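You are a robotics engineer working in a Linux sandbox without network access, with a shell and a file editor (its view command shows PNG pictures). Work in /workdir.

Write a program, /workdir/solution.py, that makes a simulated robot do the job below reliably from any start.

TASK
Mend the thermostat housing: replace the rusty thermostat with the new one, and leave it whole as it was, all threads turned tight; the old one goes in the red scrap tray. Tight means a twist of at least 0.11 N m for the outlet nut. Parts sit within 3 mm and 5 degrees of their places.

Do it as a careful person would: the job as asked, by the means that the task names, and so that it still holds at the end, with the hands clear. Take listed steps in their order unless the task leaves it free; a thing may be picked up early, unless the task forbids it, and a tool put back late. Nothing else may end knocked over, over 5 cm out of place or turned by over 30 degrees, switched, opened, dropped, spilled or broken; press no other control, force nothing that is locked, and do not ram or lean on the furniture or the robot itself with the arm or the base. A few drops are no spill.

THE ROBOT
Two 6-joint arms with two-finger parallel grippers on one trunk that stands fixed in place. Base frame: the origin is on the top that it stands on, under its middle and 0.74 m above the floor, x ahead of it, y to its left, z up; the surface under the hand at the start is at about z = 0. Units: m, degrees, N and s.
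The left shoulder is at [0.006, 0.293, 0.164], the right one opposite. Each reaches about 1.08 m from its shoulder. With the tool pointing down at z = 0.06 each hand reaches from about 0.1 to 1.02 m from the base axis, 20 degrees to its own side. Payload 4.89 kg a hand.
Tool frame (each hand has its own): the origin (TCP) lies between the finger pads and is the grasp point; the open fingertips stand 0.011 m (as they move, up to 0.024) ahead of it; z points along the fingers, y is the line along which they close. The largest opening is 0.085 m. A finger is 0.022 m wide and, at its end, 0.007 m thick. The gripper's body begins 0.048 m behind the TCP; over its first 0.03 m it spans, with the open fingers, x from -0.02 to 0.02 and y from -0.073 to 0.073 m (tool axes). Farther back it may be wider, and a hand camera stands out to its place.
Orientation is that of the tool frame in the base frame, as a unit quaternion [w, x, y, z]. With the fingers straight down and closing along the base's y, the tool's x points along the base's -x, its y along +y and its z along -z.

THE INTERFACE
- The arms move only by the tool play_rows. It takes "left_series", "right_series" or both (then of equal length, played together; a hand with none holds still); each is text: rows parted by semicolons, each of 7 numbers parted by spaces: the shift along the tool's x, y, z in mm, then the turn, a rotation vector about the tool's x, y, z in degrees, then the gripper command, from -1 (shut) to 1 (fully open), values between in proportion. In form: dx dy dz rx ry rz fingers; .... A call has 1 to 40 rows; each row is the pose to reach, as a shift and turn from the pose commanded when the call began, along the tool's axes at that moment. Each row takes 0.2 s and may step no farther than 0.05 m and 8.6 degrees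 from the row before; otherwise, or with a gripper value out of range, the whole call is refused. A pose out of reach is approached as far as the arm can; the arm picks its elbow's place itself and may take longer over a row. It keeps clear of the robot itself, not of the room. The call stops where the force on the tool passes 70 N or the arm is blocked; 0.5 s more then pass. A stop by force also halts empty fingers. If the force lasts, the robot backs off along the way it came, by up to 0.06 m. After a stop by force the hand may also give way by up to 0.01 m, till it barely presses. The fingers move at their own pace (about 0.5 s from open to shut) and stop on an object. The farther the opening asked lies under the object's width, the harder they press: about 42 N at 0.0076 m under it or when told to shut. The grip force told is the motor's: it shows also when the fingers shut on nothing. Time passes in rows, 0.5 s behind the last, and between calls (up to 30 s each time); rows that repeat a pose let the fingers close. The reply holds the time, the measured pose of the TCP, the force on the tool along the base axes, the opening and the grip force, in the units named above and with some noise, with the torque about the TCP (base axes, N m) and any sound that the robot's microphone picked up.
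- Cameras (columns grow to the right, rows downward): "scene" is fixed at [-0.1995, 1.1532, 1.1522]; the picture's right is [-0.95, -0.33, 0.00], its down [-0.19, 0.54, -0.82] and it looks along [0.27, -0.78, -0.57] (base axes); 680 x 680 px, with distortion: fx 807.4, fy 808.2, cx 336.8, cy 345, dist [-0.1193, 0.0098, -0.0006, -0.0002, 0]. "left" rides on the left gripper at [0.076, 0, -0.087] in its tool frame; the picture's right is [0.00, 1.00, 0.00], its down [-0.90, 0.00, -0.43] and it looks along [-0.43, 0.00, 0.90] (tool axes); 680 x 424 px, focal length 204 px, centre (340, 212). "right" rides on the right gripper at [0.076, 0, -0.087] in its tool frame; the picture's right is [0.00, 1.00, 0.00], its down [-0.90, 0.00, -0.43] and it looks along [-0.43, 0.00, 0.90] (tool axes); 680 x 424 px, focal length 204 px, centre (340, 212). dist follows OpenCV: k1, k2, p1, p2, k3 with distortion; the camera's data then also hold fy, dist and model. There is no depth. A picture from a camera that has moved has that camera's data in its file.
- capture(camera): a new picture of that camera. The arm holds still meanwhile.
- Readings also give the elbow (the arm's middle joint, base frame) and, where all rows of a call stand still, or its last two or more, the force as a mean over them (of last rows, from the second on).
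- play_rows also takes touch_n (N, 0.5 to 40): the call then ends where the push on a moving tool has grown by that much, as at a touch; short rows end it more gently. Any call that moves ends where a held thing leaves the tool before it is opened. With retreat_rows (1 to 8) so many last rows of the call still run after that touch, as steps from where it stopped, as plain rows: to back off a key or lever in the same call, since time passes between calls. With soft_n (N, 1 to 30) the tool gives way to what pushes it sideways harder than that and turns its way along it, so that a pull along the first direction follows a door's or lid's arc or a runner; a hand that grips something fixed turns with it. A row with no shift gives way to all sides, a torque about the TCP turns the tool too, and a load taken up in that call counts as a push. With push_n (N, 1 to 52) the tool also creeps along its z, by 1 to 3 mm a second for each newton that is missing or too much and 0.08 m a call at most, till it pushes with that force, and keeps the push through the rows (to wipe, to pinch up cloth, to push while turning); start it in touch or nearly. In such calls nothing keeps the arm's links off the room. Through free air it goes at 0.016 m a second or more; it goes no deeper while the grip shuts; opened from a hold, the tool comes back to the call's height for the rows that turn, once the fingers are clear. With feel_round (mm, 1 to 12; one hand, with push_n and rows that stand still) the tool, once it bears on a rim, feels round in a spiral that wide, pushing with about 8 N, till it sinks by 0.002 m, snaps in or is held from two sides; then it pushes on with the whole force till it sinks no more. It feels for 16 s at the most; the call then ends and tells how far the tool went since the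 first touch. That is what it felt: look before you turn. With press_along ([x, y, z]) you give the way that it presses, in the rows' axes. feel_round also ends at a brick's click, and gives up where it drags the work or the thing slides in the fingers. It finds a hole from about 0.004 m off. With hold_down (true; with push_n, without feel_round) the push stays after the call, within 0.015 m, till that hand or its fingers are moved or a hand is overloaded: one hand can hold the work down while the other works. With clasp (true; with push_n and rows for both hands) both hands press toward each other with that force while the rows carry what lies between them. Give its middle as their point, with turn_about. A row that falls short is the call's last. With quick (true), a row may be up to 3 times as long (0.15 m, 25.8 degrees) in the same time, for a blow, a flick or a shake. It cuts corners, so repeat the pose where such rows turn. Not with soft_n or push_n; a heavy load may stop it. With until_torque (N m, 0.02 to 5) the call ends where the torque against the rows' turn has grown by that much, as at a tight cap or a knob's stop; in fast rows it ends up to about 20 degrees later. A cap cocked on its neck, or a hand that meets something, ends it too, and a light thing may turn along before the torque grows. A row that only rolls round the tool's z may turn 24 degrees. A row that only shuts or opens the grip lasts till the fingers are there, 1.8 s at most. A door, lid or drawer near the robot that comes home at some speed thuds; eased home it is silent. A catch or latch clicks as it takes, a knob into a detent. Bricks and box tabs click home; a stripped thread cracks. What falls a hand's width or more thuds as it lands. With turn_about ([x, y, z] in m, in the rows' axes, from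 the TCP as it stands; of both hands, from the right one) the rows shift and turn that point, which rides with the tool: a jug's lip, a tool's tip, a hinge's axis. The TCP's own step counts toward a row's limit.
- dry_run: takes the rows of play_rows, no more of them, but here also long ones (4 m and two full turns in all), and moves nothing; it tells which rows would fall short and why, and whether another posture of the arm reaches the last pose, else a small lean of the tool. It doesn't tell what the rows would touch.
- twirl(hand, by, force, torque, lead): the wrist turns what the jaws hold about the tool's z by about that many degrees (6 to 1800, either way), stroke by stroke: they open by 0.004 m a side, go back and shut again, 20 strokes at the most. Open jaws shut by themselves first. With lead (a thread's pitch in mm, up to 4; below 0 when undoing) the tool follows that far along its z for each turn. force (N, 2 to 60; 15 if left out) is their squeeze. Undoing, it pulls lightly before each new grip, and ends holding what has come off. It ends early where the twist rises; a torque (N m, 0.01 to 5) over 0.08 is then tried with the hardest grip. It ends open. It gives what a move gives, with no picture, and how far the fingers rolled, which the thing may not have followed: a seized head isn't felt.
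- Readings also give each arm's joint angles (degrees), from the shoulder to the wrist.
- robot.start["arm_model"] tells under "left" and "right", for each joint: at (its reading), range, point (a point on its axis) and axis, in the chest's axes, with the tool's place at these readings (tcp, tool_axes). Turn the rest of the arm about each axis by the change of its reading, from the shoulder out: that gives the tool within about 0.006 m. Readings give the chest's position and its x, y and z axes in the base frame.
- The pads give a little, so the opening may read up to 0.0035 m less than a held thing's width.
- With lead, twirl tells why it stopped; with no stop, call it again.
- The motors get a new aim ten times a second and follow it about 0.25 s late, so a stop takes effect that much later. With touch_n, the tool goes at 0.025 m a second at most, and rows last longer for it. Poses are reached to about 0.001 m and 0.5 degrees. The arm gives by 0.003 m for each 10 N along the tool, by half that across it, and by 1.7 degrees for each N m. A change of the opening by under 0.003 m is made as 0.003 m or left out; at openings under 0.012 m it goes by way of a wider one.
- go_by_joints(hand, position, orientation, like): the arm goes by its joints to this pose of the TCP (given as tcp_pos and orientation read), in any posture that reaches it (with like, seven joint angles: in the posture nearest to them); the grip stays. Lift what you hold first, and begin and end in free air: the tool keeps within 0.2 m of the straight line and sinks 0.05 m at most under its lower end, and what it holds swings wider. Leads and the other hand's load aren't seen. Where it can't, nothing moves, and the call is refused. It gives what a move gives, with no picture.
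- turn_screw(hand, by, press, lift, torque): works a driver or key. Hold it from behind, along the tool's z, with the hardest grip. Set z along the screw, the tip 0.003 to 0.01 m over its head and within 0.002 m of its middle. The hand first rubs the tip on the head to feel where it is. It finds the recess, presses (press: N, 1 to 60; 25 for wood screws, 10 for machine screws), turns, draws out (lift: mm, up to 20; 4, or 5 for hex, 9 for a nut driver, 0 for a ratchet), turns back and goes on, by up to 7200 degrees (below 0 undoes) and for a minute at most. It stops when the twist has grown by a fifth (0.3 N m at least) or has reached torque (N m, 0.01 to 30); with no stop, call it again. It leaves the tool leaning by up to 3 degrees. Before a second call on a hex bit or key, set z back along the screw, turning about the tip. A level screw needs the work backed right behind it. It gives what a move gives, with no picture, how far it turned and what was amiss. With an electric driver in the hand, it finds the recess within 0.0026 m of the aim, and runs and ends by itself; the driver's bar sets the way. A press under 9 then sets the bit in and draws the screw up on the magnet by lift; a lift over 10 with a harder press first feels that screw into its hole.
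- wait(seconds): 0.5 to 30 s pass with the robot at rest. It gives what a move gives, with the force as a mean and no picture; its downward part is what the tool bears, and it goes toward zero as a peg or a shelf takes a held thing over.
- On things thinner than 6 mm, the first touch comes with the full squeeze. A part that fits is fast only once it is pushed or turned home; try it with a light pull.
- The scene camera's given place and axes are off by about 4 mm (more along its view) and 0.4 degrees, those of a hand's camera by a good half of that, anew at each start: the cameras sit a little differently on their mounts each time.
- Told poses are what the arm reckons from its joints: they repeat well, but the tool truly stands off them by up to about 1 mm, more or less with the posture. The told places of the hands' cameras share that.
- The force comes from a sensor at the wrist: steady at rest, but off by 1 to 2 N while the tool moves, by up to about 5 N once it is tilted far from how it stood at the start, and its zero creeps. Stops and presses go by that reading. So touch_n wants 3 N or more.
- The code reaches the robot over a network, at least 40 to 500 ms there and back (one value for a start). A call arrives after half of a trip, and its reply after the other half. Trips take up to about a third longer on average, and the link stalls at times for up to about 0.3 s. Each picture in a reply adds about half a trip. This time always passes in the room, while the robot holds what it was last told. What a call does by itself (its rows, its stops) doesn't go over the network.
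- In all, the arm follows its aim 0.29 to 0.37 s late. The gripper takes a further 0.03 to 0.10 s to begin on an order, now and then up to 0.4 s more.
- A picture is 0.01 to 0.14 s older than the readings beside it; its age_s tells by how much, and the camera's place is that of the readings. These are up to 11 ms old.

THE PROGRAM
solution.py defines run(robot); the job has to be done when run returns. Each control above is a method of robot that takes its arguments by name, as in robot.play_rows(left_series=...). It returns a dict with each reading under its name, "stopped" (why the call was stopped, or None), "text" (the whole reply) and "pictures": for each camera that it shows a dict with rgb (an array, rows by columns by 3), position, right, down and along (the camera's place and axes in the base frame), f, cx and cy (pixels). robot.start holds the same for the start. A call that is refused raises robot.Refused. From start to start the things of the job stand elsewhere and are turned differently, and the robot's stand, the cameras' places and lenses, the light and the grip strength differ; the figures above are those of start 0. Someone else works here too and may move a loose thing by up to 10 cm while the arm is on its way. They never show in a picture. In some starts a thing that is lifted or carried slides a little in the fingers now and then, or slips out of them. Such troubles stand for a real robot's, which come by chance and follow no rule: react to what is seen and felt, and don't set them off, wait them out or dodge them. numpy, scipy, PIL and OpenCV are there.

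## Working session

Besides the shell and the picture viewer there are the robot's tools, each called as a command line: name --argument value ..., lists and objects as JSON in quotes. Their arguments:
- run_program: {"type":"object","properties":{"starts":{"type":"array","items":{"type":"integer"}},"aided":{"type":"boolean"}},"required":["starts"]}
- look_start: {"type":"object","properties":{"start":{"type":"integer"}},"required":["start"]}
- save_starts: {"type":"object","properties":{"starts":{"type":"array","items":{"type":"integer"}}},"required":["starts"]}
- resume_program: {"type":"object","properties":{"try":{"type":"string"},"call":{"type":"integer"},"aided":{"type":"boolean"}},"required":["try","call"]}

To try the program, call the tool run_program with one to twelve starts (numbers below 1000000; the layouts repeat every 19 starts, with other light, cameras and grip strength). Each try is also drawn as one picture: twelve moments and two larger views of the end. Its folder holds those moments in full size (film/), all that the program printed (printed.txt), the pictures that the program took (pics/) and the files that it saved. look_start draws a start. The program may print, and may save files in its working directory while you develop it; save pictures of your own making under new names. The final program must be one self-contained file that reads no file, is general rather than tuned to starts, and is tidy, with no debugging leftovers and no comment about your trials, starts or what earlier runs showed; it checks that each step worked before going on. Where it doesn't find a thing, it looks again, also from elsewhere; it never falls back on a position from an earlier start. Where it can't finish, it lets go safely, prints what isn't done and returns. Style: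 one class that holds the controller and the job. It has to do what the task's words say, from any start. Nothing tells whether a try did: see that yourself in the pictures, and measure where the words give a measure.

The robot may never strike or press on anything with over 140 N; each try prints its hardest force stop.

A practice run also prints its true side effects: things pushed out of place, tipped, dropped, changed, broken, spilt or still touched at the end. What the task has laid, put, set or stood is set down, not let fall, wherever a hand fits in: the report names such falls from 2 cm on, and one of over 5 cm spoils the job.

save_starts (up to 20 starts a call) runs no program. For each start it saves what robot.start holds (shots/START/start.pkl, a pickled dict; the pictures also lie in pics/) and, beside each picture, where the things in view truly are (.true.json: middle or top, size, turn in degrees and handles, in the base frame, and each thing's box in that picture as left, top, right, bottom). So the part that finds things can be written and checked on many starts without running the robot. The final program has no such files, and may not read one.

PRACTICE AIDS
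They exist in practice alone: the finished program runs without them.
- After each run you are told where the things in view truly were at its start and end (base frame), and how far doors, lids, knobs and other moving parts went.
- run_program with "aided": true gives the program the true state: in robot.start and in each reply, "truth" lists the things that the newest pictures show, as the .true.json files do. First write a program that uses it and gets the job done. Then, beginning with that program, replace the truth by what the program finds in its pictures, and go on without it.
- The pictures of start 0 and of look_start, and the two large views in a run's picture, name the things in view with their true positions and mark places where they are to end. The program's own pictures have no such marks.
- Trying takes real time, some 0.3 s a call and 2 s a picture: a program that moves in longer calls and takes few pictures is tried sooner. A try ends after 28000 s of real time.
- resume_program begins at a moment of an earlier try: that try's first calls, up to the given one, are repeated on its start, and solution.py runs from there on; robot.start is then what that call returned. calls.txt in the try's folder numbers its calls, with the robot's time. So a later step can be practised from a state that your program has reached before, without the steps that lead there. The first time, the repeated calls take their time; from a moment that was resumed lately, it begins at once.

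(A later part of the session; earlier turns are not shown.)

```bash
cd /workdir && wc -l dev/main.py && cat dev/main.py
```

```text
1018 dev/main.py
"""Mend the thermostat housing: swap the rusty thermostat for the new one.

The left hand does the work and its camera does the looking. Parts are modelled as a few convex
solids whose edges are fitted to the pictures. Poses are 4 x 4 matrices in the base frame; a
part's origin is the middle of its foot. A stance is the tool's (x, y, z, yaw, lean): with yaw
and lean 0 the fingers point down and close along y. Units: m, degrees, N.
"""
from itertools import product
from types import SimpleNamespace

import cv2
import numpy as np
from numpy.linalg import inv, norm
from scipy import ndimage
from scipy.optimize import least_squares
from scipy.spatial import ConvexHull
from scipy.spatial.transform import Rotation

UP = np.array([0.0, 0.0, 1.0])
RISE = np.array([0.0, 0.0, 1.0, 0.0, 0.0])
OPEN = 0.085
YAW_RANGE = (-205, 135)

# The housing, in its own frame: the origin lies on the bench under the thermostat's seat.
STUDS = np.array([[-0.024, 0.053, 0.0], [0.056, 0.0, 0.0], [-0.024, -0.053, 0.0]])
THERMOSTAT_SEAT, GASKET_SEAT, NUT_SEAT = 0.037, 0.068, 0.080
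LEAD, THREAD = 0.00125 / 360, 2160
TIGHT_ENOUGH, TIGHT = 0.13, 0.22

# Colours, as (least hue, greatest hue, least saturation).
RED, RUST, BRASS, BLUE = (-25, 17, 0.22), (10, 30, 0.3), (31, 65, 0.42), (195, 235, 0.36)

# The plan of the bench in front of the robot.
CELL = 0.004
PLAN = np.mgrid[-0.1:0.8:CELL, -0.6:0.7:CELL, 0:1][..., 0].transpose(1, 2, 0)


def frame(position=(0, 0, 0), yaw=0.0, tilt=0.0, roll=0.0):
    pose = np.eye(4)
    pose[:3, :3] = Rotation.from_euler("ZYZ", [yaw, tilt, roll], degrees=True).as_matrix()
    pose[:3, 3] = position
    return pose


def placed(pose, points):
    return np.asarray(points) @ pose[:3, :3].T + pose[:3, 3]


def yaw_of(pose):
    return (np.degrees(np.arctan2(-pose[0, 1], pose[1, 1])) + 215) % 360 - 215


def tilt_of(pose):
    return np.degrees(np.arccos(np.clip(pose[2, 2], -1, 1)))


def tool(stance):
    return frame(stance[:3], stance[3], 180 - stance[4])


def stance_of(pose):
    return np.r_[pose[:3, 3], yaw_of(pose), np.degrees(np.arctan2(-pose[2, 0], -pose[2, 2]))]


def fingertip(opening):
    """How far the fingertips stand ahead of the TCP."""
    return 0.0242 - 0.0132 * (opening / OPEN) ** 3


def block(xs, ys, zs):
    return np.array(list(product(xs, ys, zs)), float)


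def turned(*profile, sides=24, about=((0, 0, 0),)):
    """The corners of a round or many-sided shape, from its (radius, height) pairs."""
    angles = np.arange(sides) * 2 * np.pi / sides
    corners = [[r * np.cos(a), r * np.sin(a), z] for r, z in profile for a in angles]
    return np.vstack([np.add(corners, middle) for middle in about])


def shape(solids, lines=(), spacing=0.003):
    """Convex solids and closed lines; an edge sample is a point, a way and two face normals."""
    def samples(a, b, one, other):
        count = max(1, round(norm(b - a) / spacing))
        return [[a + (b - a) * (i + 0.5) / count, (b - a) / norm(b - a), one, other]
                for i in range(count)]

    edges, planes = [], []
    for corners in solids:
        hull = ConvexHull(corners)
        normals = hull.equations[:, :3]
        planes.append(np.unique(hull.equations.round(6), axis=0))
        for (face, k), other in np.ndenumerate(hull.neighbors):
            if face < other and normals[face] @ normals[other] < 0.9999:
                ends = corners[np.delete(hull.simplices[face], k)]
                edges += samples(*ends, normals[face], normals[other])
    for line in lines:
        for a, b in zip(line, np.roll(line, 1, axis=0)):
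            edges += samples(a, b, UP, -UP)
    corners = np.vstack(solids)
    return dict(solids=solids, planes=planes, edges=np.array(edges), corners=corners,
                height=corners[:, 2].max(), radius=norm(corners[:, :2], axis=1).max())


def make_part(name, colour, form, **handling):
    """grasp: the fingertips' place on the part; rests: the (tilt, roll) it can fall over to."""
    usual = dict(symmetry=360, grasp_yaws=(0,), rests=(), pose=None, seat=None, hold=None)
    return SimpleNamespace(name=name, colour=colour, **form, **{**usual, **handling})


def make_nut(name):
    form = shape([turned((0.0085, 0), (0.0085, 0.002)),
                  turned((0.0075, 0.002), (0.0075, 0.012), sides=6)],
                 [turned((0.0042, 0.012)), turned((0.0042, 0))], spacing=0.0014)
    return make_part(name, None, form, symmetry=60, grasp=(0, 0, 0.0038), width=0.013,
                     opening=0.023, grasp_yaws=range(0, 360, 60), rim=0.001, undone=0.0,
                     rests=((180, 0), (96, 0), (100, 30)))


def make_thermostat(name, colour):
    bridge = np.vstack([block((-half, half), (-0.006, 0.006), [z])
                        for half, z in ((0.0155, 0.0365), (0.0128, 0.0505))])
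    form = shape([turned((0.012, 0), (0.012, 0.03)), turned((0.0256, 0.0305), (0.0256, 0.0317)),
                  turned((0.0175, 0.0317), (0.016, 0.0365)), bridge], spacing=0.002)
    return make_part(name, colour, form, symmetry=180, grasp=(0, 0, 0.0388), width=0.012,
                     opening=0.026, grasp_yaws=(0, 180), rim=0.0305,
                     rests=tuple(product((66, 128), (0, 45, 90, 135))))


def make_outlet():
    form = shape([turned((0.0134, 0.003), (0.0134, 0.012), about=STUDS),
                  turned((0.027, 0.012), (0.027, 0.027), (0.016, 0.045)),
                  turned((0.0162, 0.045), (0.0162, 0.079))], [turned((0.0131, 0.079))])
    return make_part("outlet", None, form, grasp=(0, 0, 0.043), width=0.0335, opening=0.06,
                     grasp_yaws=(0, -45, 45))


def make_gasket():
    form = shape([turned((0.0134, 0), (0.0134, 0.003), about=STUDS),
                  block((-0.0555, -0.037), (-0.011, 0.011), (0, 0.003)),
                  block((-0.0585, -0.0555), (-0.011, 0.011), (0, 0.017))])
    return make_part("gasket", BLUE, form, grasp=(-0.057, 0, 0.006), width=0.003, opening=0.016,
                     grasp_yaws=(-90, 90), loose=False)


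def make_tray():
    rim = block((-0.065, 0.065), (-0.045, 0.045), [0.028])[[0, 1, 3, 2]]
    form = shape([block((-0.065, 0.065), (-0.045, 0.045), (0, 0.028))], [rim], spacing=0.005)
    return make_part("scrap tray", RED, form, symmetry=180)


def housing_solids():
    return [block((-0.04, 0.06), (-0.11, 0.11), (0, 0.025)),
            block((-0.008, 0.032), (-0.122, 0.122), (0, 0.056)),
            block((-0.062, 0), (-0.03, -0.01), (0, 0.05)),
            turned((0.0134, 0), (0.0134, GASKET_SEAT), about=STUDS),
            *(turned((0.005, 0), (0.005, 0.09), about=[stud]) for stud in STUDS)]


def finger_solids(opening):
    """The palm, the pads and the finger links in the tool frame, as clouds of points."""
    tip, half = fingertip(opening), opening / 2
    pad = block((-0.011, 0.011), (half, half + 0.014), (tip, tip - 0.044))
    knuckle = block((-0.018, 0, 0.018), (half, half + 0.017, half + 0.034), [tip - 0.044])
    root = block((-0.018, 0, 0.018), (0.01, 0.04, 0.066 + opening / 10), [-0.068])
    link = np.vstack(np.linspace(knuckle, root, 4))
    palm = block((-0.02, 0, 0.02), (-0.04, -0.02, 0, 0.02, 0.04), (-0.048, -0.1))
    return [palm, pad, link, pad * [1, -1, 1], link * [1, -1, 1]]


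def cells(points):
    index = np.rint((np.asarray(points)[..., :2] - PLAN[0, 0, :2]) / CELL).astype(int)
    return tuple(np.moveaxis(np.clip(index, 0, np.array(PLAN.shape[:2]) - 1), -1, 0))


def distances(point):
    """How far each cell of the plan lies from a point."""
    return norm(PLAN[..., :2] - np.asarray(point)[:2], axis=-1)


def paint(image, pixels, value):
    hull = cv2.convexHull(np.rint(np.clip(pixels, -4000, 4000)).astype(np.int32))
    cv2.fillConvexPoly(image, hull, float(value))


def sample(image, pixels):
    """The image's values at any array of (column, row) places; 0 outside it."""
    count = pixels.size // 2
    table = np.resize(pixels.astype(np.float32), (count // 500 + 1, 500, 2))
    values = cv2.remap(image, table, None, cv2.INTER_LINEAR).reshape(-1, *image.shape[2:])
    return values[:count].reshape(*pixels.shape[:-1], *image.shape[2:])


def nudge(amounts):
    """The pose for a shift and a rotation vector in radians."""
    pose = frame(amounts[:3])
    pose[:3, :3] = Rotation.from_rotvec(amounts[3:]).as_matrix()
    return pose


class ThermostatJob:
    """The controller and the job. A step that goes wrong raises RuntimeError and is redone."""

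    def __init__(self, robot):
        self.robot, self.state = robot, robot.start
        self.hand = self.aim = self.opening = None
        self.bases = [np.array(robot.start["arm_model"][side]["point"][0][:2])
                      for side in ("left", "right")]
        self.mount = np.eye(4)
        self.views, self.clutter, self.heights = [], None, np.full(PLAN.shape[:2], 0.27)
        self.housing = self.load = None
        self.release_lean = 0.0
        self.nuts = [make_nut(f"{side} nut") for side in ("left", "far", "right")]
        self.old = make_thermostat("rusty thermostat", RUST)
        self.new = make_thermostat("new thermostat", BRASS)
        self.outlet, self.gasket, self.tray = make_outlet(), make_gasket(), make_tray()

    # ---- Moving ----

    def use(self, hand):
        self.hand = hand
        self.aim, self.opening = self.measured(), self.reading("gripper_width")

    def reading(self, name):
        return self.state[f"{self.hand}_{name}"]

    def measured(self):
        pose = frame(self.reading("tcp_pos"))
        pose[:3, :3] = Rotation.from_quat(np.roll(self.reading("orientation"), -1)).as_matrix()
        return pose

    @property
    def stance(self):
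        return stance_of(self.aim)

    def series(self, path):
        rows = []
        for stance, opening in path:
            step = inv(self.aim) @ tool(stance)
            turn = Rotation.from_matrix(step[:3, :3]).as_rotvec(degrees=True)
            numbers = *step[:3, 3] * 1000, *turn, min(1, 2 * opening / OPEN - 1)
            rows.append(" ".join(f"{number:.3f}" for number in numbers))
        return {f"{self.hand}_series": "; ".join(rows)}

    def play(self, path, **options):
        """Play (stance, opening) rows; True if they ended at the touch or torque asked for."""
        self.state = self.robot.play_rows(**self.series(path), **options)
        stopped, measured = self.state["stopped"] or "", self.measured()
        self.aim, self.opening = tool(path[-1][0]), path[-1][1]
        if "measured one" in stopped or "feel_round" in options:
            self.aim = measured
        elif stopped or "push_n" in options:
            self.aim[2, 3] = measured[2, 3]
        if self.load and self.reading("gripper_width") < 0.4 * self.load.width:
            lost, self.load = self.load, None
            lost.pose = frame((measured @ lost.hold)[:3, 3] * [1, 1, 0])
            raise RuntimeError(f"the {lost.name} slipped out of the fingers")
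        if stopped and "asked" not in stopped and "feel_round" not in options:
            raise RuntimeError(stopped)
        if norm(measured[:3, 3] - self.aim[:3, 3]) > 0.012:
            self.aim = measured
            raise RuntimeError("the arm fell short of its aim")
        return bool(stopped)

    def go(self, stance, opening=None):
        """A straight, eased move through free air."""
        opening = self.opening if opening is None else opening
        limits = np.array([0.024 if self.load else 0.045, 8.0])
        way = stance - self.stance
        count = int(np.ceil(1.5 * max(*[norm(way[:3]), norm(way[3:])] / limits, 0.1)))
        legs = -(-count // 28)
        for end in np.linspace(self.stance, stance, legs + 1)[1:]:
            start, s = self.stance, np.r_[np.linspace(0, 1, -(-count // legs) + 1)[1:], 1]
            self.play([(start + (end - start) * k, opening) for k in s * s * (3 - 2 * s)])
        error = inv(self.aim) @ self.measured()
        error = np.r_[error[:3, 3], Rotation.from_matrix(error[:3, :3]).as_rotvec()]
        self.aim = self.aim @ nudge(error * (1.0 if norm(error[:3]) > 0.0012 else 0.4))

    def settle(self, stance):
        """Go to a stance, and again if the hand is still a little off it."""
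        for _ in range(3):
            self.go(stance)
            if norm(self.measured()[:3, 3] - stance[:3]) < 0.0008:
                break

    def fly(self, stance, opening=None):
        """Go to a stance over whatever stands in the way."""
        widest = max(self.opening, opening or 0)
        height = max(self.lowest(on_way, widest) for on_way in np.linspace(self.stance, stance, 50))
        if self.stance[2] < height - 0.001:
            self.go(self.stance + RISE * (height - self.stance[2]))
        self.go(stance + RISE * max(0, height - stance[2]), opening)
        if norm(self.measured()[:3, 3] - stance[:3]) > 0.0008:
            self.settle(stance)

    def creep(self, height, force=4):
        """Go straight up or down to a height, slowly; True if a touch came first."""
        start = self.stance
        count = int(np.clip(np.ceil(abs(height - start[2]) / 0.0025), 1, 40))
        path = np.linspace(start, start + RISE * (height - start[2]), count + 1)[1:]
        return self.play([(stance, self.opening) for stance in path], touch_n=force)

    def press(self, force, **options):
        self.play([(self.stance, self.opening)] * 2, push_n=force, **options)

    def grip(self, opening):
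        self.play([(self.stance, opening)] * 2)
        return self.reading("gripper_width")

    def resistance(self, shift):
        """The force with which the thing in the fingers holds against a small shift."""
        start = self.stance
        self.play([(start + np.r_[shift, 0, 0], 0)] * 3)
        pulled = np.array(self.reading("ft_force"))
        self.play([(start, 0)] * 3)
        return (self.reading("ft_force") - pulled) @ shift / norm(shift)

    def twist(self):
        """The mean torque about the vertical with which a thing resists a clockwise turn."""
        readings = [self.reading("moment")[2]]
        for _ in range(3):
            self.state = self.robot.wait(seconds=0.5)
            readings.append(self.reading("moment")[2])
        return np.mean(readings)

    def reachable(self, stance):
        if not YAW_RANGE[0] <= stance[3] <= YAW_RANGE[1]:
            return False
        path = [*np.linspace(self.stance, stance + 0.06 * RISE, 6)[1:], stance]
        reply = self.robot.dry_run(**self.series([(on_way, self.opening) for on_way in path]))
        return "every row is in reach" in reply["text"]

    def lowest(self, stance, opening):
        """The least height of the TCP at which hand, wrist and load clear the bench's things."""
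        pose = tool(stance)
        body = [*finger_solids(opening),
                block(np.linspace(-0.055, 0.1, 9), (-0.018, 0.018), (-0.083, -0.11)),
                turned((0.04, -0.105), (0.04, -0.14), (0.045, -0.18), sides=12)]
        if self.load:
            body.append(placed(self.load.hold, self.load.corners))
< truncated lines 343-691 >
...pace(here[:3], places, 30))].mean(0)
        cost = norm((places - here[:3])[:, :2], axis=1) * (1 + 30 * crossed) - 4 * np.minimum(room, 0.05)
        for place in places[np.argsort(cost)]:
            for yaw in sorted(range(-150, 91, 30), key=lambda yaw: abs(yaw - here[3] / 2)):
                stance = self.landing(place, yaw)
                outward = place[:2] - self.bases[0]
                if (tool(stance)[:2, 2] @ outward / norm(outward) < 0.35
                        and self.lowest(stance, OPEN) < stance[2] + 0.002 and self.reachable(stance)):
                    return stance
        raise RuntimeError(f"there is no free place for the {part.name}")

    def set_down(self, stance):
        self.fly(stance + RISE * 0.055)
        if not self.creep(stance[2] - 0.008) or self.stance[2] > stance[2] + 0.012:
            raise RuntimeError(f"the {self.load.name} didn't touch down where it should")
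        self.release(stance)

    def release(self, stance):
        """Let go of the load, which stands where this stance puts it, and draw the hand off it."""
        part, self.load = self.load, None
        part.pose = tool(stance) @ part.hold
        self.grip(self.reading("gripper_width") + 0.014)
        top = placed(part.pose, part.corners)[:, 2].max()
        self.go(self.stance + RISE * max(0.01, top + 0.036 - self.stance[2]))
        near = distances(part.pose[:2, 3]) < part.radius
        self.clutter[near] = np.maximum(self.clutter[near], top)
        self.chart()

    def fetch(self, part):
        """Find a part and pick it up; one that leans or lies is first stood up on the bench."""
        for _ in range(6):
            self.locate(part)
            tilt = tilt_of(part.pose)
            if tilt < 30:
                self.pick_up(part)
            else:
                self.pick_up_fallen(part)
            if tilt < 7:
                return
            self.set_down(self.free_spot())
            self.survey()
        raise RuntimeError(f"the {part.name} won't stand upright")

    def insert(self, part, depth):
        """Lower the load into its seat, press it home, let go and see that it sits right."""
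        stances = [stance_of(part.seat @ frame(yaw=yaw) @ inv(part.hold))
                   for yaw in range(0, 360, part.symmetry)]
        stance = min(stances, key=lambda s: abs(s[3] + 35))
        self.fly(stance + RISE * (depth + 0.012))
        self.creep(stance[2] - 0.005, 6)
        if self.stance[2] > stance[2] + 0.002:
            self.press(10, feel_round=4)
        else:
            self.press(10)
        if self.stance[2] > stance[2] + 0.012:
            raise RuntimeError(f"the {part.name} doesn't go down into its place")
        self.release(stance)
        self.locate(part)
        error = inv(part.seat) @ part.pose
        skew = (yaw_of(error) + part.symmetry / 2) % part.symmetry - part.symmetry / 2
        if norm(error[:3, 3]) > 0.0028 or max(tilt_of(error), abs(skew)) > 4.5:
            raise RuntimeError(f"the {part.name} doesn't sit right")
        part.pose = part.seat

    # ---- Nuts ----

    def on_stud(self, nut, turn, lift=0.0, out=0.0):
        """The stance on a nut. At turn 0 the finger links stand farthest from the outlet's neck."""
        x, y, _ = outward = (nut.seat - self.housing)[:3, 3] * [1, 1, 0]
        yaw = (np.degrees(np.arctan2(y, x)) + 100) % 180 - 100
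        height = nut.grasp[2] + fingertip(nut.width) + LEAD * np.clip(nut.undone, 0, THREAD) + lift
        return np.r_[nut.seat[:3, 3] + UP * height + out * outward / norm(outward), yaw + turn, 0]

    def approach(self, nut, turn, opening=None):
        """Come in over a stud from outside, below the top of the outlet's neck."""
        lift = 0.022 - LEAD * np.clip(nut.undone, 0, THREAD)
        self.fly(self.on_stud(nut, 0, lift, out=0.02), opening)
        self.settle(self.on_stud(nut, turn, lift))

    def withdraw(self, nut):
        lift = 0.022 - LEAD * np.clip(nut.undone, 0, THREAD)
        if self.creep(self.on_stud(nut, 0, lift)[2], 8):
            raise RuntimeError(f"the hand is caught at the {nut.name}")
        self.go(self.on_stud(nut, 0, lift, out=0.02))

    def grip_flats(self, nut, turn, least):
        """Grip a nut on two flats, at a turn within 60 degrees above the least; gives that turn."""
        way, last = 1, None
        for _ in range(7):
            turn = least + (turn - least) % 60
            if self.opening < nut.opening:
                self.grip(nut.opening)
            self.settle(self.on_stud(nut, turn))
            width = self.grip(0)
            if not 0.011 < width < 0.016:
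                raise RuntimeError(f"the {nut.name} isn't on its stud")
            if width < 0.01355:
                return turn
            way *= -1 if last and width > last else 1
            turn += way * (30 - np.degrees(np.arccos(min(1, width / 0.015))))
            last = width
        raise RuntimeError(f"the flats of the {nut.name} aren't to be felt")

    def strokes(self, nut, way, count):
        """Turn a nut by a flat for each stroke; way 1 undoes it. They end at the turn 30 * way."""
        path = []
        for _ in range(count):
            path += [(self.on_stud(nut, way * turn), 0.019) for turn in (29, 6, -17, -29, -30)]
            path += [(self.on_stud(nut, way * turn), 0.008) for turn in (-29, -6, 17, 29)]
            nut.undone += 60 * way
            path.append((self.on_stud(nut, way * 30), 0.008))
        for first in range(0, len(path), 40):
            self.play(path[first:first + 40])
            if self.reading("gripper_width") < 0.011:
                raise RuntimeError(f"the {nut.name} isn't on its stud")

    def unscrew(self, nut):
        self.approach(nut, 0, nut.opening)
        if self.creep(self.on_stud(nut, 0)[2], 5) and self.stance[2] > self.on_stud(nut, 0, 0.003)[2]:
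            raise RuntimeError(f"the fingers met something over the {nut.name}")
        turn = self.grip_flats(nut, yaw_of(self.housing) - self.stance[3], -38)
        self.go(self.on_stud(nut, 30))
        nut.undone += 30 - turn
        self.strokes(nut, 1, int(np.ceil((THREAD + 10 - nut.undone) / 60)))
        for _ in range(40):
            if self.resistance(0.003 * UP) < 3:
                break
            self.strokes(nut, 1, 1)
        else:
            raise RuntimeError(f"the {nut.name} doesn't come off")
        if self.reading("gripper_width") > 0.01355:
            self.grip_flats(nut, 0, -30)
        nut.hold = frame(UP * (nut.grasp[2] + fingertip(nut.width)), tilt=180)
        nut.pose, self.load, self.release_lean = nut.seat.copy(), nut, 0.0
        self.withdraw(nut)

    def start_thread(self, nut):
        """Set the nut in the hand on its stud and turn it till the thread holds it."""
        nut.undone = THREAD
        self.approach(nut, 30)
        seated = self.on_stud(nut, 30)
        self.creep(seated[2] - 0.004)
        if self.stance[2] > seated[2] + 0.0012:
            self.press(8, feel_round=3)
        else:
            self.press(6)
        start = self.stance
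        self.play([(start - [0, 0, 0, turn, 0], 0) for turn in (*range(8, 60, 8), 60, 60)], push_n=5)
        self.go(self.stance + 0.001 * RISE)
        if self.resistance(0.0015 * self.aim[:3, 1]) < 3:
            raise RuntimeError(f"the {nut.name} didn't go onto its stud")
        self.load, nut.pose = None, nut.seat
        self.grip(0.019)
        nut.undone -= 60
        self.settle(self.on_stud(nut, -30))

    def tighten(self, nut):
        """Turn a nut on till it resists firmly, or the jaws begin to ride up its corners."""
        turn = 30
        for _ in range(45):
            self.grip(nut.opening)
            zero = self.twist()
            turn = self.grip_flats(nut, turn, -20)
            width, middle = self.reading("gripper_width"), self.on_stud(nut, 0)[3]
            if self.play([(self.on_stud(nut, on), 0) for on in np.linspace(turn, -30, 20)],
                         until_torque=0.1):
                turn, hardest = self.stance[3] - middle, 0
                while turn > -42 and hardest < TIGHT:
                    turn -= 2.5
                    self.play([(self.on_stud(nut, turn), 0)] * 3)
                    hardest = max(hardest, self.twist() - zero)
                    if self.reading("gripper_width") > max(width + 0.0005, 0.0138):
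                        break
                if hardest >= TIGHT or (hardest >= TIGHT_ENOUGH and turn > -42):
                    return
            else:
                turn = -30
            nut.undone -= 60
        raise RuntimeError(f"the {nut.name} doesn't come tight")

    # ---- The steps of the job ----

    def find_housing(self):
        for shift in (-0.07, 0.07, None):
            score, pose = self.spot_housing()
            if score > 0.35:
                break
            if shift is None:
                raise RuntimeError("the housing isn't to be seen")
            self.survey(shift)
        views, middle = [], pose[:3, 3] * [1, 1, 0]
        for stance in ([0.035, 0, 0.2, 0, -25.5], [0, 0, 0.18, 60, 0], [0, 0, 0.18, -50, 0],
                       [0, 0, 0.18, -150, 0]):
            self.housing = frame(middle, yaw_of(pose))
            self.outlet.pose = self.outlet.seat = pose
            if not views:
                self.carve()
            self.fly(np.r_[middle, 0, 0] + stance)
            views.append(self.look())
        score, pose = self.calibrate(views, pose)
        if score < 0.45:
            self.housing, self.mount = None, np.eye(4)
            raise RuntimeError("the housing doesn't look as it should")
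        self.housing = pose @ frame(-UP * GASKET_SEAT)
        self.outlet.seat, self.gasket.seat = pose, pose.copy()
        self.old.seat = self.new.seat = self.housing @ frame(UP * THERMOSTAT_SEAT, -90)
        for nut, stud in zip(self.nuts, STUDS):
            nut.seat = self.housing @ frame(stud + UP * NUT_SEAT)
        for part in (self.outlet, self.gasket, self.old, *self.nuts):
            part.pose = part.seat

    def remove_nut(self, nut):
        if nut.pose is not nut.seat:
            self.locate(nut)
        if norm((nut.pose - nut.seat)[:2, 3]) < 0.003 and nut.pose[2, 3] > GASKET_SEAT:
            self.unscrew(nut)
        else:
            self.fetch(nut)
        self.set_down(self.free_spot())

    def remove_outlet(self):
        if self.outlet.pose is self.outlet.seat:
            self.pick_up(self.outlet)
        else:
            self.fetch(self.outlet)
        source = self.outlet.pose
        landing = self.free_spot()
        self.fly(landing + RISE * 0.055)
        if not self.gasket.loose and not self.gasket_clings():
            self.gasket.loose, self.gasket.pose = True, source
        self.set_down(landing)

    def remove_gasket(self):
        self.fetch(self.gasket)
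        self.set_down(self.free_spot())

    def scrap_old(self):
        self.locate(self.tray)
        self.fetch(self.old)
        floor = self.tray.pose[:3, 3] * [1, 1, 0] + 0.004 * UP
        stances = sorted((self.landing(floor, yaw) for yaw in range(-150, 91, 30)),
                         key=lambda s: max(0, self.lowest(s, 0.03) - s[2] - 0.04) + 1e-5 * abs(s[3] + 80))
        landing = next((stance for stance in stances if self.reachable(stance)), None)
        if landing is None:
            raise RuntimeError("the scrap tray is out of reach")
        self.fly(landing + RISE * 0.075)
        if self.refine(self.tray, [self.look()], self.tray.pose, False)[0] < 0.35:
            raise RuntimeError("the scrap tray isn't where it was")
        self.set_down(landing)
        self.locate(self.old)
        if norm(self.old.pose[:2, 3] - floor[:2]) > 0.03:
            raise RuntimeError("the rusty thermostat isn't in the scrap tray")

    def fit_new(self):
        self.fetch(self.new)
        self.insert(self.new, GASKET_SEAT - THERMOSTAT_SEAT)

    def fit_outlet(self):
        if self.gasket.loose and self.gasket.pose is not self.gasket.seat:
            self.fetch(self.gasket)
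            self.insert(self.gasket, 0.022)
        self.fetch(self.outlet)
        self.go(self.stance + RISE * 0.04)
        if not self.gasket.loose and not self.gasket_clings():
            self.gasket.loose, self.gasket.pose = True, self.outlet.pose
            raise RuntimeError("the gasket has come off the outlet")
        self.insert(self.outlet, 0.022)

    def fit_nut(self, nut):
        if nut.pose is nut.seat:
            self.approach(nut, -30, nut.opening)
            self.creep(self.on_stud(nut, -30)[2], 5)
        else:
            self.fetch(nut)
            self.start_thread(nut)
        self.strokes(nut, -1, int(nut.undone - 120) // 60)
        if self.resistance(0.002 * UP) < 3:
            raise RuntimeError(f"the thread doesn't hold the {nut.name}")
        self.tighten(nut)
        self.grip(nut.opening)
        self.withdraw(nut)

    def free_hand(self):
        """After a trouble: lift the hand clear, and set down on the bench what it still holds."""
        self.state = self.robot.wait(seconds=1)
        if not self.load:
            self.grip(min(OPEN, self.reading("gripper_width") + 0.008))
        self.creep(self.stance[2] + 0.04, 30)
        if self.load:
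            self.survey()
            self.set_down(self.free_spot())

    def attempt(self, step, *parts):
        """Do a step, from a fresh look at the bench; True once it has worked."""
        for tries in range(5):
            try:
                if tries:
                    self.free_hand()
                self.survey()
                step(*parts)
                return True
            except (RuntimeError, self.robot.Refused) as trouble:
                print(f"Trouble: {trouble}")
        return False

    def run(self):
        self.use("right")
        self.go(np.array([0.4, -0.6, 0.45, 0, 0]))
        self.use("left")
        steps = [("find the housing", self.find_housing),
                 *((f"take off the {nut.name}", self.remove_nut, nut) for nut in self.nuts),
                 ("take off the outlet", self.remove_outlet),
                 ("take off the gasket", self.remove_gasket),
                 ("put the rusty thermostat in the scrap tray", self.scrap_old),
                 ("fit the new thermostat", self.fit_new),
                 ("put the gasket and the outlet back", self.fit_outlet),
                 *((f"screw the {nut.name} on tight", self.fit_nut, nut) for nut in self.nuts)]
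        while steps and ((steps[0][1] == self.remove_gasket and not self.gasket.loose)
                         or self.attempt(*steps[0][1:])):
            steps.pop(0)
        try:
            self.free_hand()
            self.go(self.stance + RISE * max(0, 0.3 - self.stance[2]))
        except (RuntimeError, self.robot.Refused) as trouble:
            print(f"Trouble: {trouble}")
        print("Not done: " + "; ".join(step[0] for step in steps) if steps else "The job is done.")


def run(robot):
    ThermostatJob(robot).run()
```

```bash
cd /workdir && cat dev/hook.py dev/off.py dev/util.py; ls runs; ls runs/014_start19 | head -30
```

```text
# ---------------- dev hook ----------------
import pickle, builtins, time as _time
np.set_printoptions(suppress=True, precision=4, linewidth=220)
_log = open('log.txt', 'w'); _d = [0]; _n = [0]; _tag = ['']; _truth = [None]
def L(*a): builtins.print(' ' * _d[0], *a, file=_log, flush=True)
def print(*a): builtins.print(*a); L('PRINT', *a)
def _s(a):
    if isinstance(a, SimpleNamespace): return getattr(a, 'name', 'view')
    if isinstance(a, np.ndarray) and a.shape == (4, 4): return '<%s y%.1f t%.1f>' % (a[:3, 3], yaw_of(a), tilt_of(a))
    if isinstance(a, np.ndarray): return str(a[:4] if a.ndim > 1 else a).replace('\n', '')
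    if isinstance(a, (list, tuple)): return '(' + ','.join(_s(x) for x in a[:3]) + ')'
    if isinstance(a, (float, np.floating)): return '%.4f' % a
    return getattr(a, '__name__', str(a))
def _wrap(name, enter):
    f = getattr(ThermostatJob, name)
    def g(self, *a, **k):
        if enter: L('>', name, *map(_s, a), 't', self.state['time']); _d[0] += 1; old = _tag[0]; _tag[0] = name.replace('_', '')
        try: r = f(self, *a, **k)
        finally:
            if enter: _d[0] -= 1; _tag[0] = old
        if not enter and not (name == 'reachable' and r): L(name, *map(_s, a), '=', _s(r))
        return r
    setattr(ThermostatJob, name, g)
for _k in 'attempt survey inspect locate fetch pick_up pick_up_fallen set_down insert unscrew start_thread tighten free_hand fly find_housing'.split(): _wrap(_k, True)
for _k in 'recognise suggest spot_housing calibrate gasket_clings free_spot resistance twist grip_flats reachable refine'.split(): _wrap(_k, False)
class _Spy:
    def __init__(s, r): s._r = r
    def __getattr__(s, k): return getattr(s._r, k)
    def capture(s, camera):
        r = s._r.capture(camera=camera); j = s.job; m = j.measured(); _truth[0] = r.get('truth')
        pic = dict(r['pictures'][camera], tag=_tag[0], truth=r.get('truth'), pose=(m[:3, 3], m[:3, :3]), w=j.reading('gripper_width'), mount=j.mount, housing=j.housing, load=j.load and (j.load.name, j.load.hold))
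        pickle.dump(pic, open('shot_%03d_%s.pkl' % (_n[0], _tag[0]), 'wb'))
        c = [t for t in r.get('truth') or [] if 'centre' in t]; t = min(c, key=lambda t: norm((t['centre'] - m[:3, 3]) * [1, 1, .1])) if c else None
        L('shot', _n[0], *((t['name'], t['centre'], t['yaw'], t['tilt']) if t else ())); _n[0] += 1
        return r
    def play_rows(s, **k):
        k = _inject(s, k)
        r = s._r.play_rows(**k); h = 'left' if 'left_series' in k else 'right'
        m = frame(r[h + '_tcp_pos']); m[:3, :3] = Rotation.from_quat(np.roll(r[h + '_orientation'], -1)).as_matrix()
        extra = [x[:250] for x in r['text'].split('\n') if not x.startswith(('time', 'left_', 'right_', 'chest', 'left joints', 'right joints', 'stops so far')) and 'as much as was asked' not in x]
        L('.', r['time'], k[h + '_series'].count(';') + 1, m[:3, 3], stance_of(m)[3:].round(1), 'F', r[h + '_ft_force'], 'Mz', r[h + '_moment'][2], 'w', r[h + '_gripper_width'], r[h + '_gripper_force'], *[x for x in k if 'series' not in x], 'STOP' if r['stopped'] else '', *extra)
        return r
def _inject(s, k): return k
def run(robot):
    spy = _Spy(robot); spy.job = ThermostatJob(spy); spy.job.run()
import sys; sys.path.insert(0,'/workdir/dev')
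import time,pickle,glob,os,json
from util import load,loadall,tile
from main import *
import main
from data import RUNS,Hof,truth0,near
S0=pickle.load(open('/workdir/shots/0/start.pkl','rb'))
class Fake:
    start=S0
    def capture(s,camera): return {'pictures':{camera:s.p}}
def job():
    j=ThermostatJob(Fake()); j.use('left'); return j
def see(j,p):
    j.robot.p=p; q=Rotation.from_matrix(p['pose'][1]).as_quat()
    j.state={'left_tcp_pos':p['pose'][0],'left_orientation':np.roll(q,1),'left_gripper_width':p['w']}; j.aim=j.measured()
    return j.look()
def ready(r):
    j=job(); f=f'/workdir/runs/{r}/cal2.npy'
    if not os.path.exists(f):
        s,pose=j.calibrate([see(j,load(r,i)) for i in range(1,5)],frame(Hof(r)+UP*0.068)); np.save(f,[pose,j.mount])
    pose,j.mount=np.load(f); j.housing=pose@frame(-UP*0.068); j.outlet.pose=j.outlet.seat=pose
    for n,s in zip(j.nuts,STUDS): n.pose=n.seat=j.housing@frame(s+UP*0.08)
    return j
def crop(j,v,P,hw,S,part=None,pose=None,gam=0.75):
    c=j.project(v,np.array(P,float)).round().astype(int)
    im=cv2.resize(cv2.getRectSubPix(v.image[...,::-1].astype(np.uint8),(2*hw+1,2*hw+1),tuple(map(float,c))),None,fx=S,fy=S,interpolation=cv2.INTER_CUBIC)
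    im=(255*(im/255.)**gam).astype(np.uint8)
    if pose is not None:
        for a in j.outline(part,v,pose)[1]: cv2.circle(im,tuple(((a-c+hw+0.5)*S-0.5).round().astype(int).tolist()),1,(0,0,255),-1)
    return np.ascontiguousarray(im[::-1,::-1])
def hmap(h): return np.ascontiguousarray(cv2.applyColorMap((np.sqrt(np.clip(h/0.27,0,1))*255).astype(np.uint8),cv2.COLORMAP_TURBO)[::-1,::-1])
import glob,pickle,cv2,numpy as np
np.set_printoptions(suppress=True, precision=4, linewidth=200)
def load(run,i):
    f=glob.glob(f'/workdir/runs/{run}/shot_{i:02d}_*.pkl')+glob.glob(f'/workdir/runs/{run}/shot_{i:03d}_*.pkl')
    return pickle.load(open(f[0],'rb'))
def loadall(run,tag='*'):
    return [pickle.load(open(f,'rb')) for f in sorted(glob.glob(f'/workdir/runs/{run}/shot_*_{tag}.pkl'),key=lambda f:int(f.split('shot_')[1].split('_')[0]))]
def proj(p,P):
    d=P-p['position']; z=d@p['along']
    return np.stack([p['cx']+p['f']*(d@p['right'])/z,p['cy']+p['f']*(d@p['down'])/z],-1)
def plane(p,o,a,b,half,res=0.0002,grid=0.01):
    n=int(half/res); g=np.arange(-n,n+1)*res
    P=np.array(o)+g[None,:,None]*np.array(a,float)+g[:,None,None]*np.array(b,float)
    uv=proj(p,P).astype(np.float32)-0.5
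    im=cv2.remap(np.ascontiguousarray(p['rgb'][:,:,::-1]),uv[...,0],uv[...,1],cv2.INTER_CUBIC)
    if grid:
        ov=im.copy()
        for k in range(-int(half/grid),int(half/grid)+1):
            c=(0,0,255) if k==0 else (0,255,0); q=int(round(n+k*grid/res))
            cv2.line(ov,(q,0),(q,2*n),c,1); cv2.line(ov,(0,q),(2*n,q),c,1)
        im=cv2.addWeighted(im,0.7,ov,0.3,0)
    return im
def tile(ims,cols,name='/workdir/v/m.png'):
    ims=list(ims); h=max(i.shape[0] for i in ims); w=max(i.shape[1] for i in ims)
    ims=[cv2.copyMakeBorder(i,0,h-i.shape[0],0,w-i.shape[1],0) for i in ims]
    while len(ims)%cols: ims.append(ims[0]*0)
    cv2.imwrite(name,np.vstack([np.hstack(ims[i:i+cols]) for i in range(0,len(ims),cols)]))
002_start0
003_start0
004_start0
005_start0
006_start0
007_start0
008_start1
008_start11
008_start12
008_start13
008_start4
008_start6
009_start0
009_start1
009_start10
009_start14
009_start15
009_start2
009_start3
009_start4
009_start5
009_start7
009_start8
009_start9
010_start1
011_start0
011_start10
011_start14
011_start15
011_start16
011_start17
011_start3
011_start4
011_start5
011_start7
011_start8
011_start9
012_start0
013_start14
013_start15
013_start18
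013_start3
013_start7
013_start8
014_start19
014_start32
014_start37
calls.txt
film
film.png
log.txt
pics
printed.txt
shot_000_survey.pkl
shot_001_survey.pkl
shot_002_survey.pkl
shot_003_findhousing.pkl
shot_004_findhousing.pkl
shot_005_findhousing.pkl
shot_006_findhousing.pkl
shot_007_survey.pkl
shot_008_survey.pkl
shot_009_survey.pkl
shot_010_survey.pkl
shot_011_survey.pkl
shot_012_survey.pkl
shot_013_survey.pkl
shot_014_survey.pkl
shot_015_survey.pkl
shot_016_survey.pkl
shot_017_survey.pkl
shot_018_survey.pkl
shot_019_survey.pkl
shot_020_survey.pkl
shot_021_survey.pkl
shot_022_survey.pkl
shot_023_survey.pkl
```

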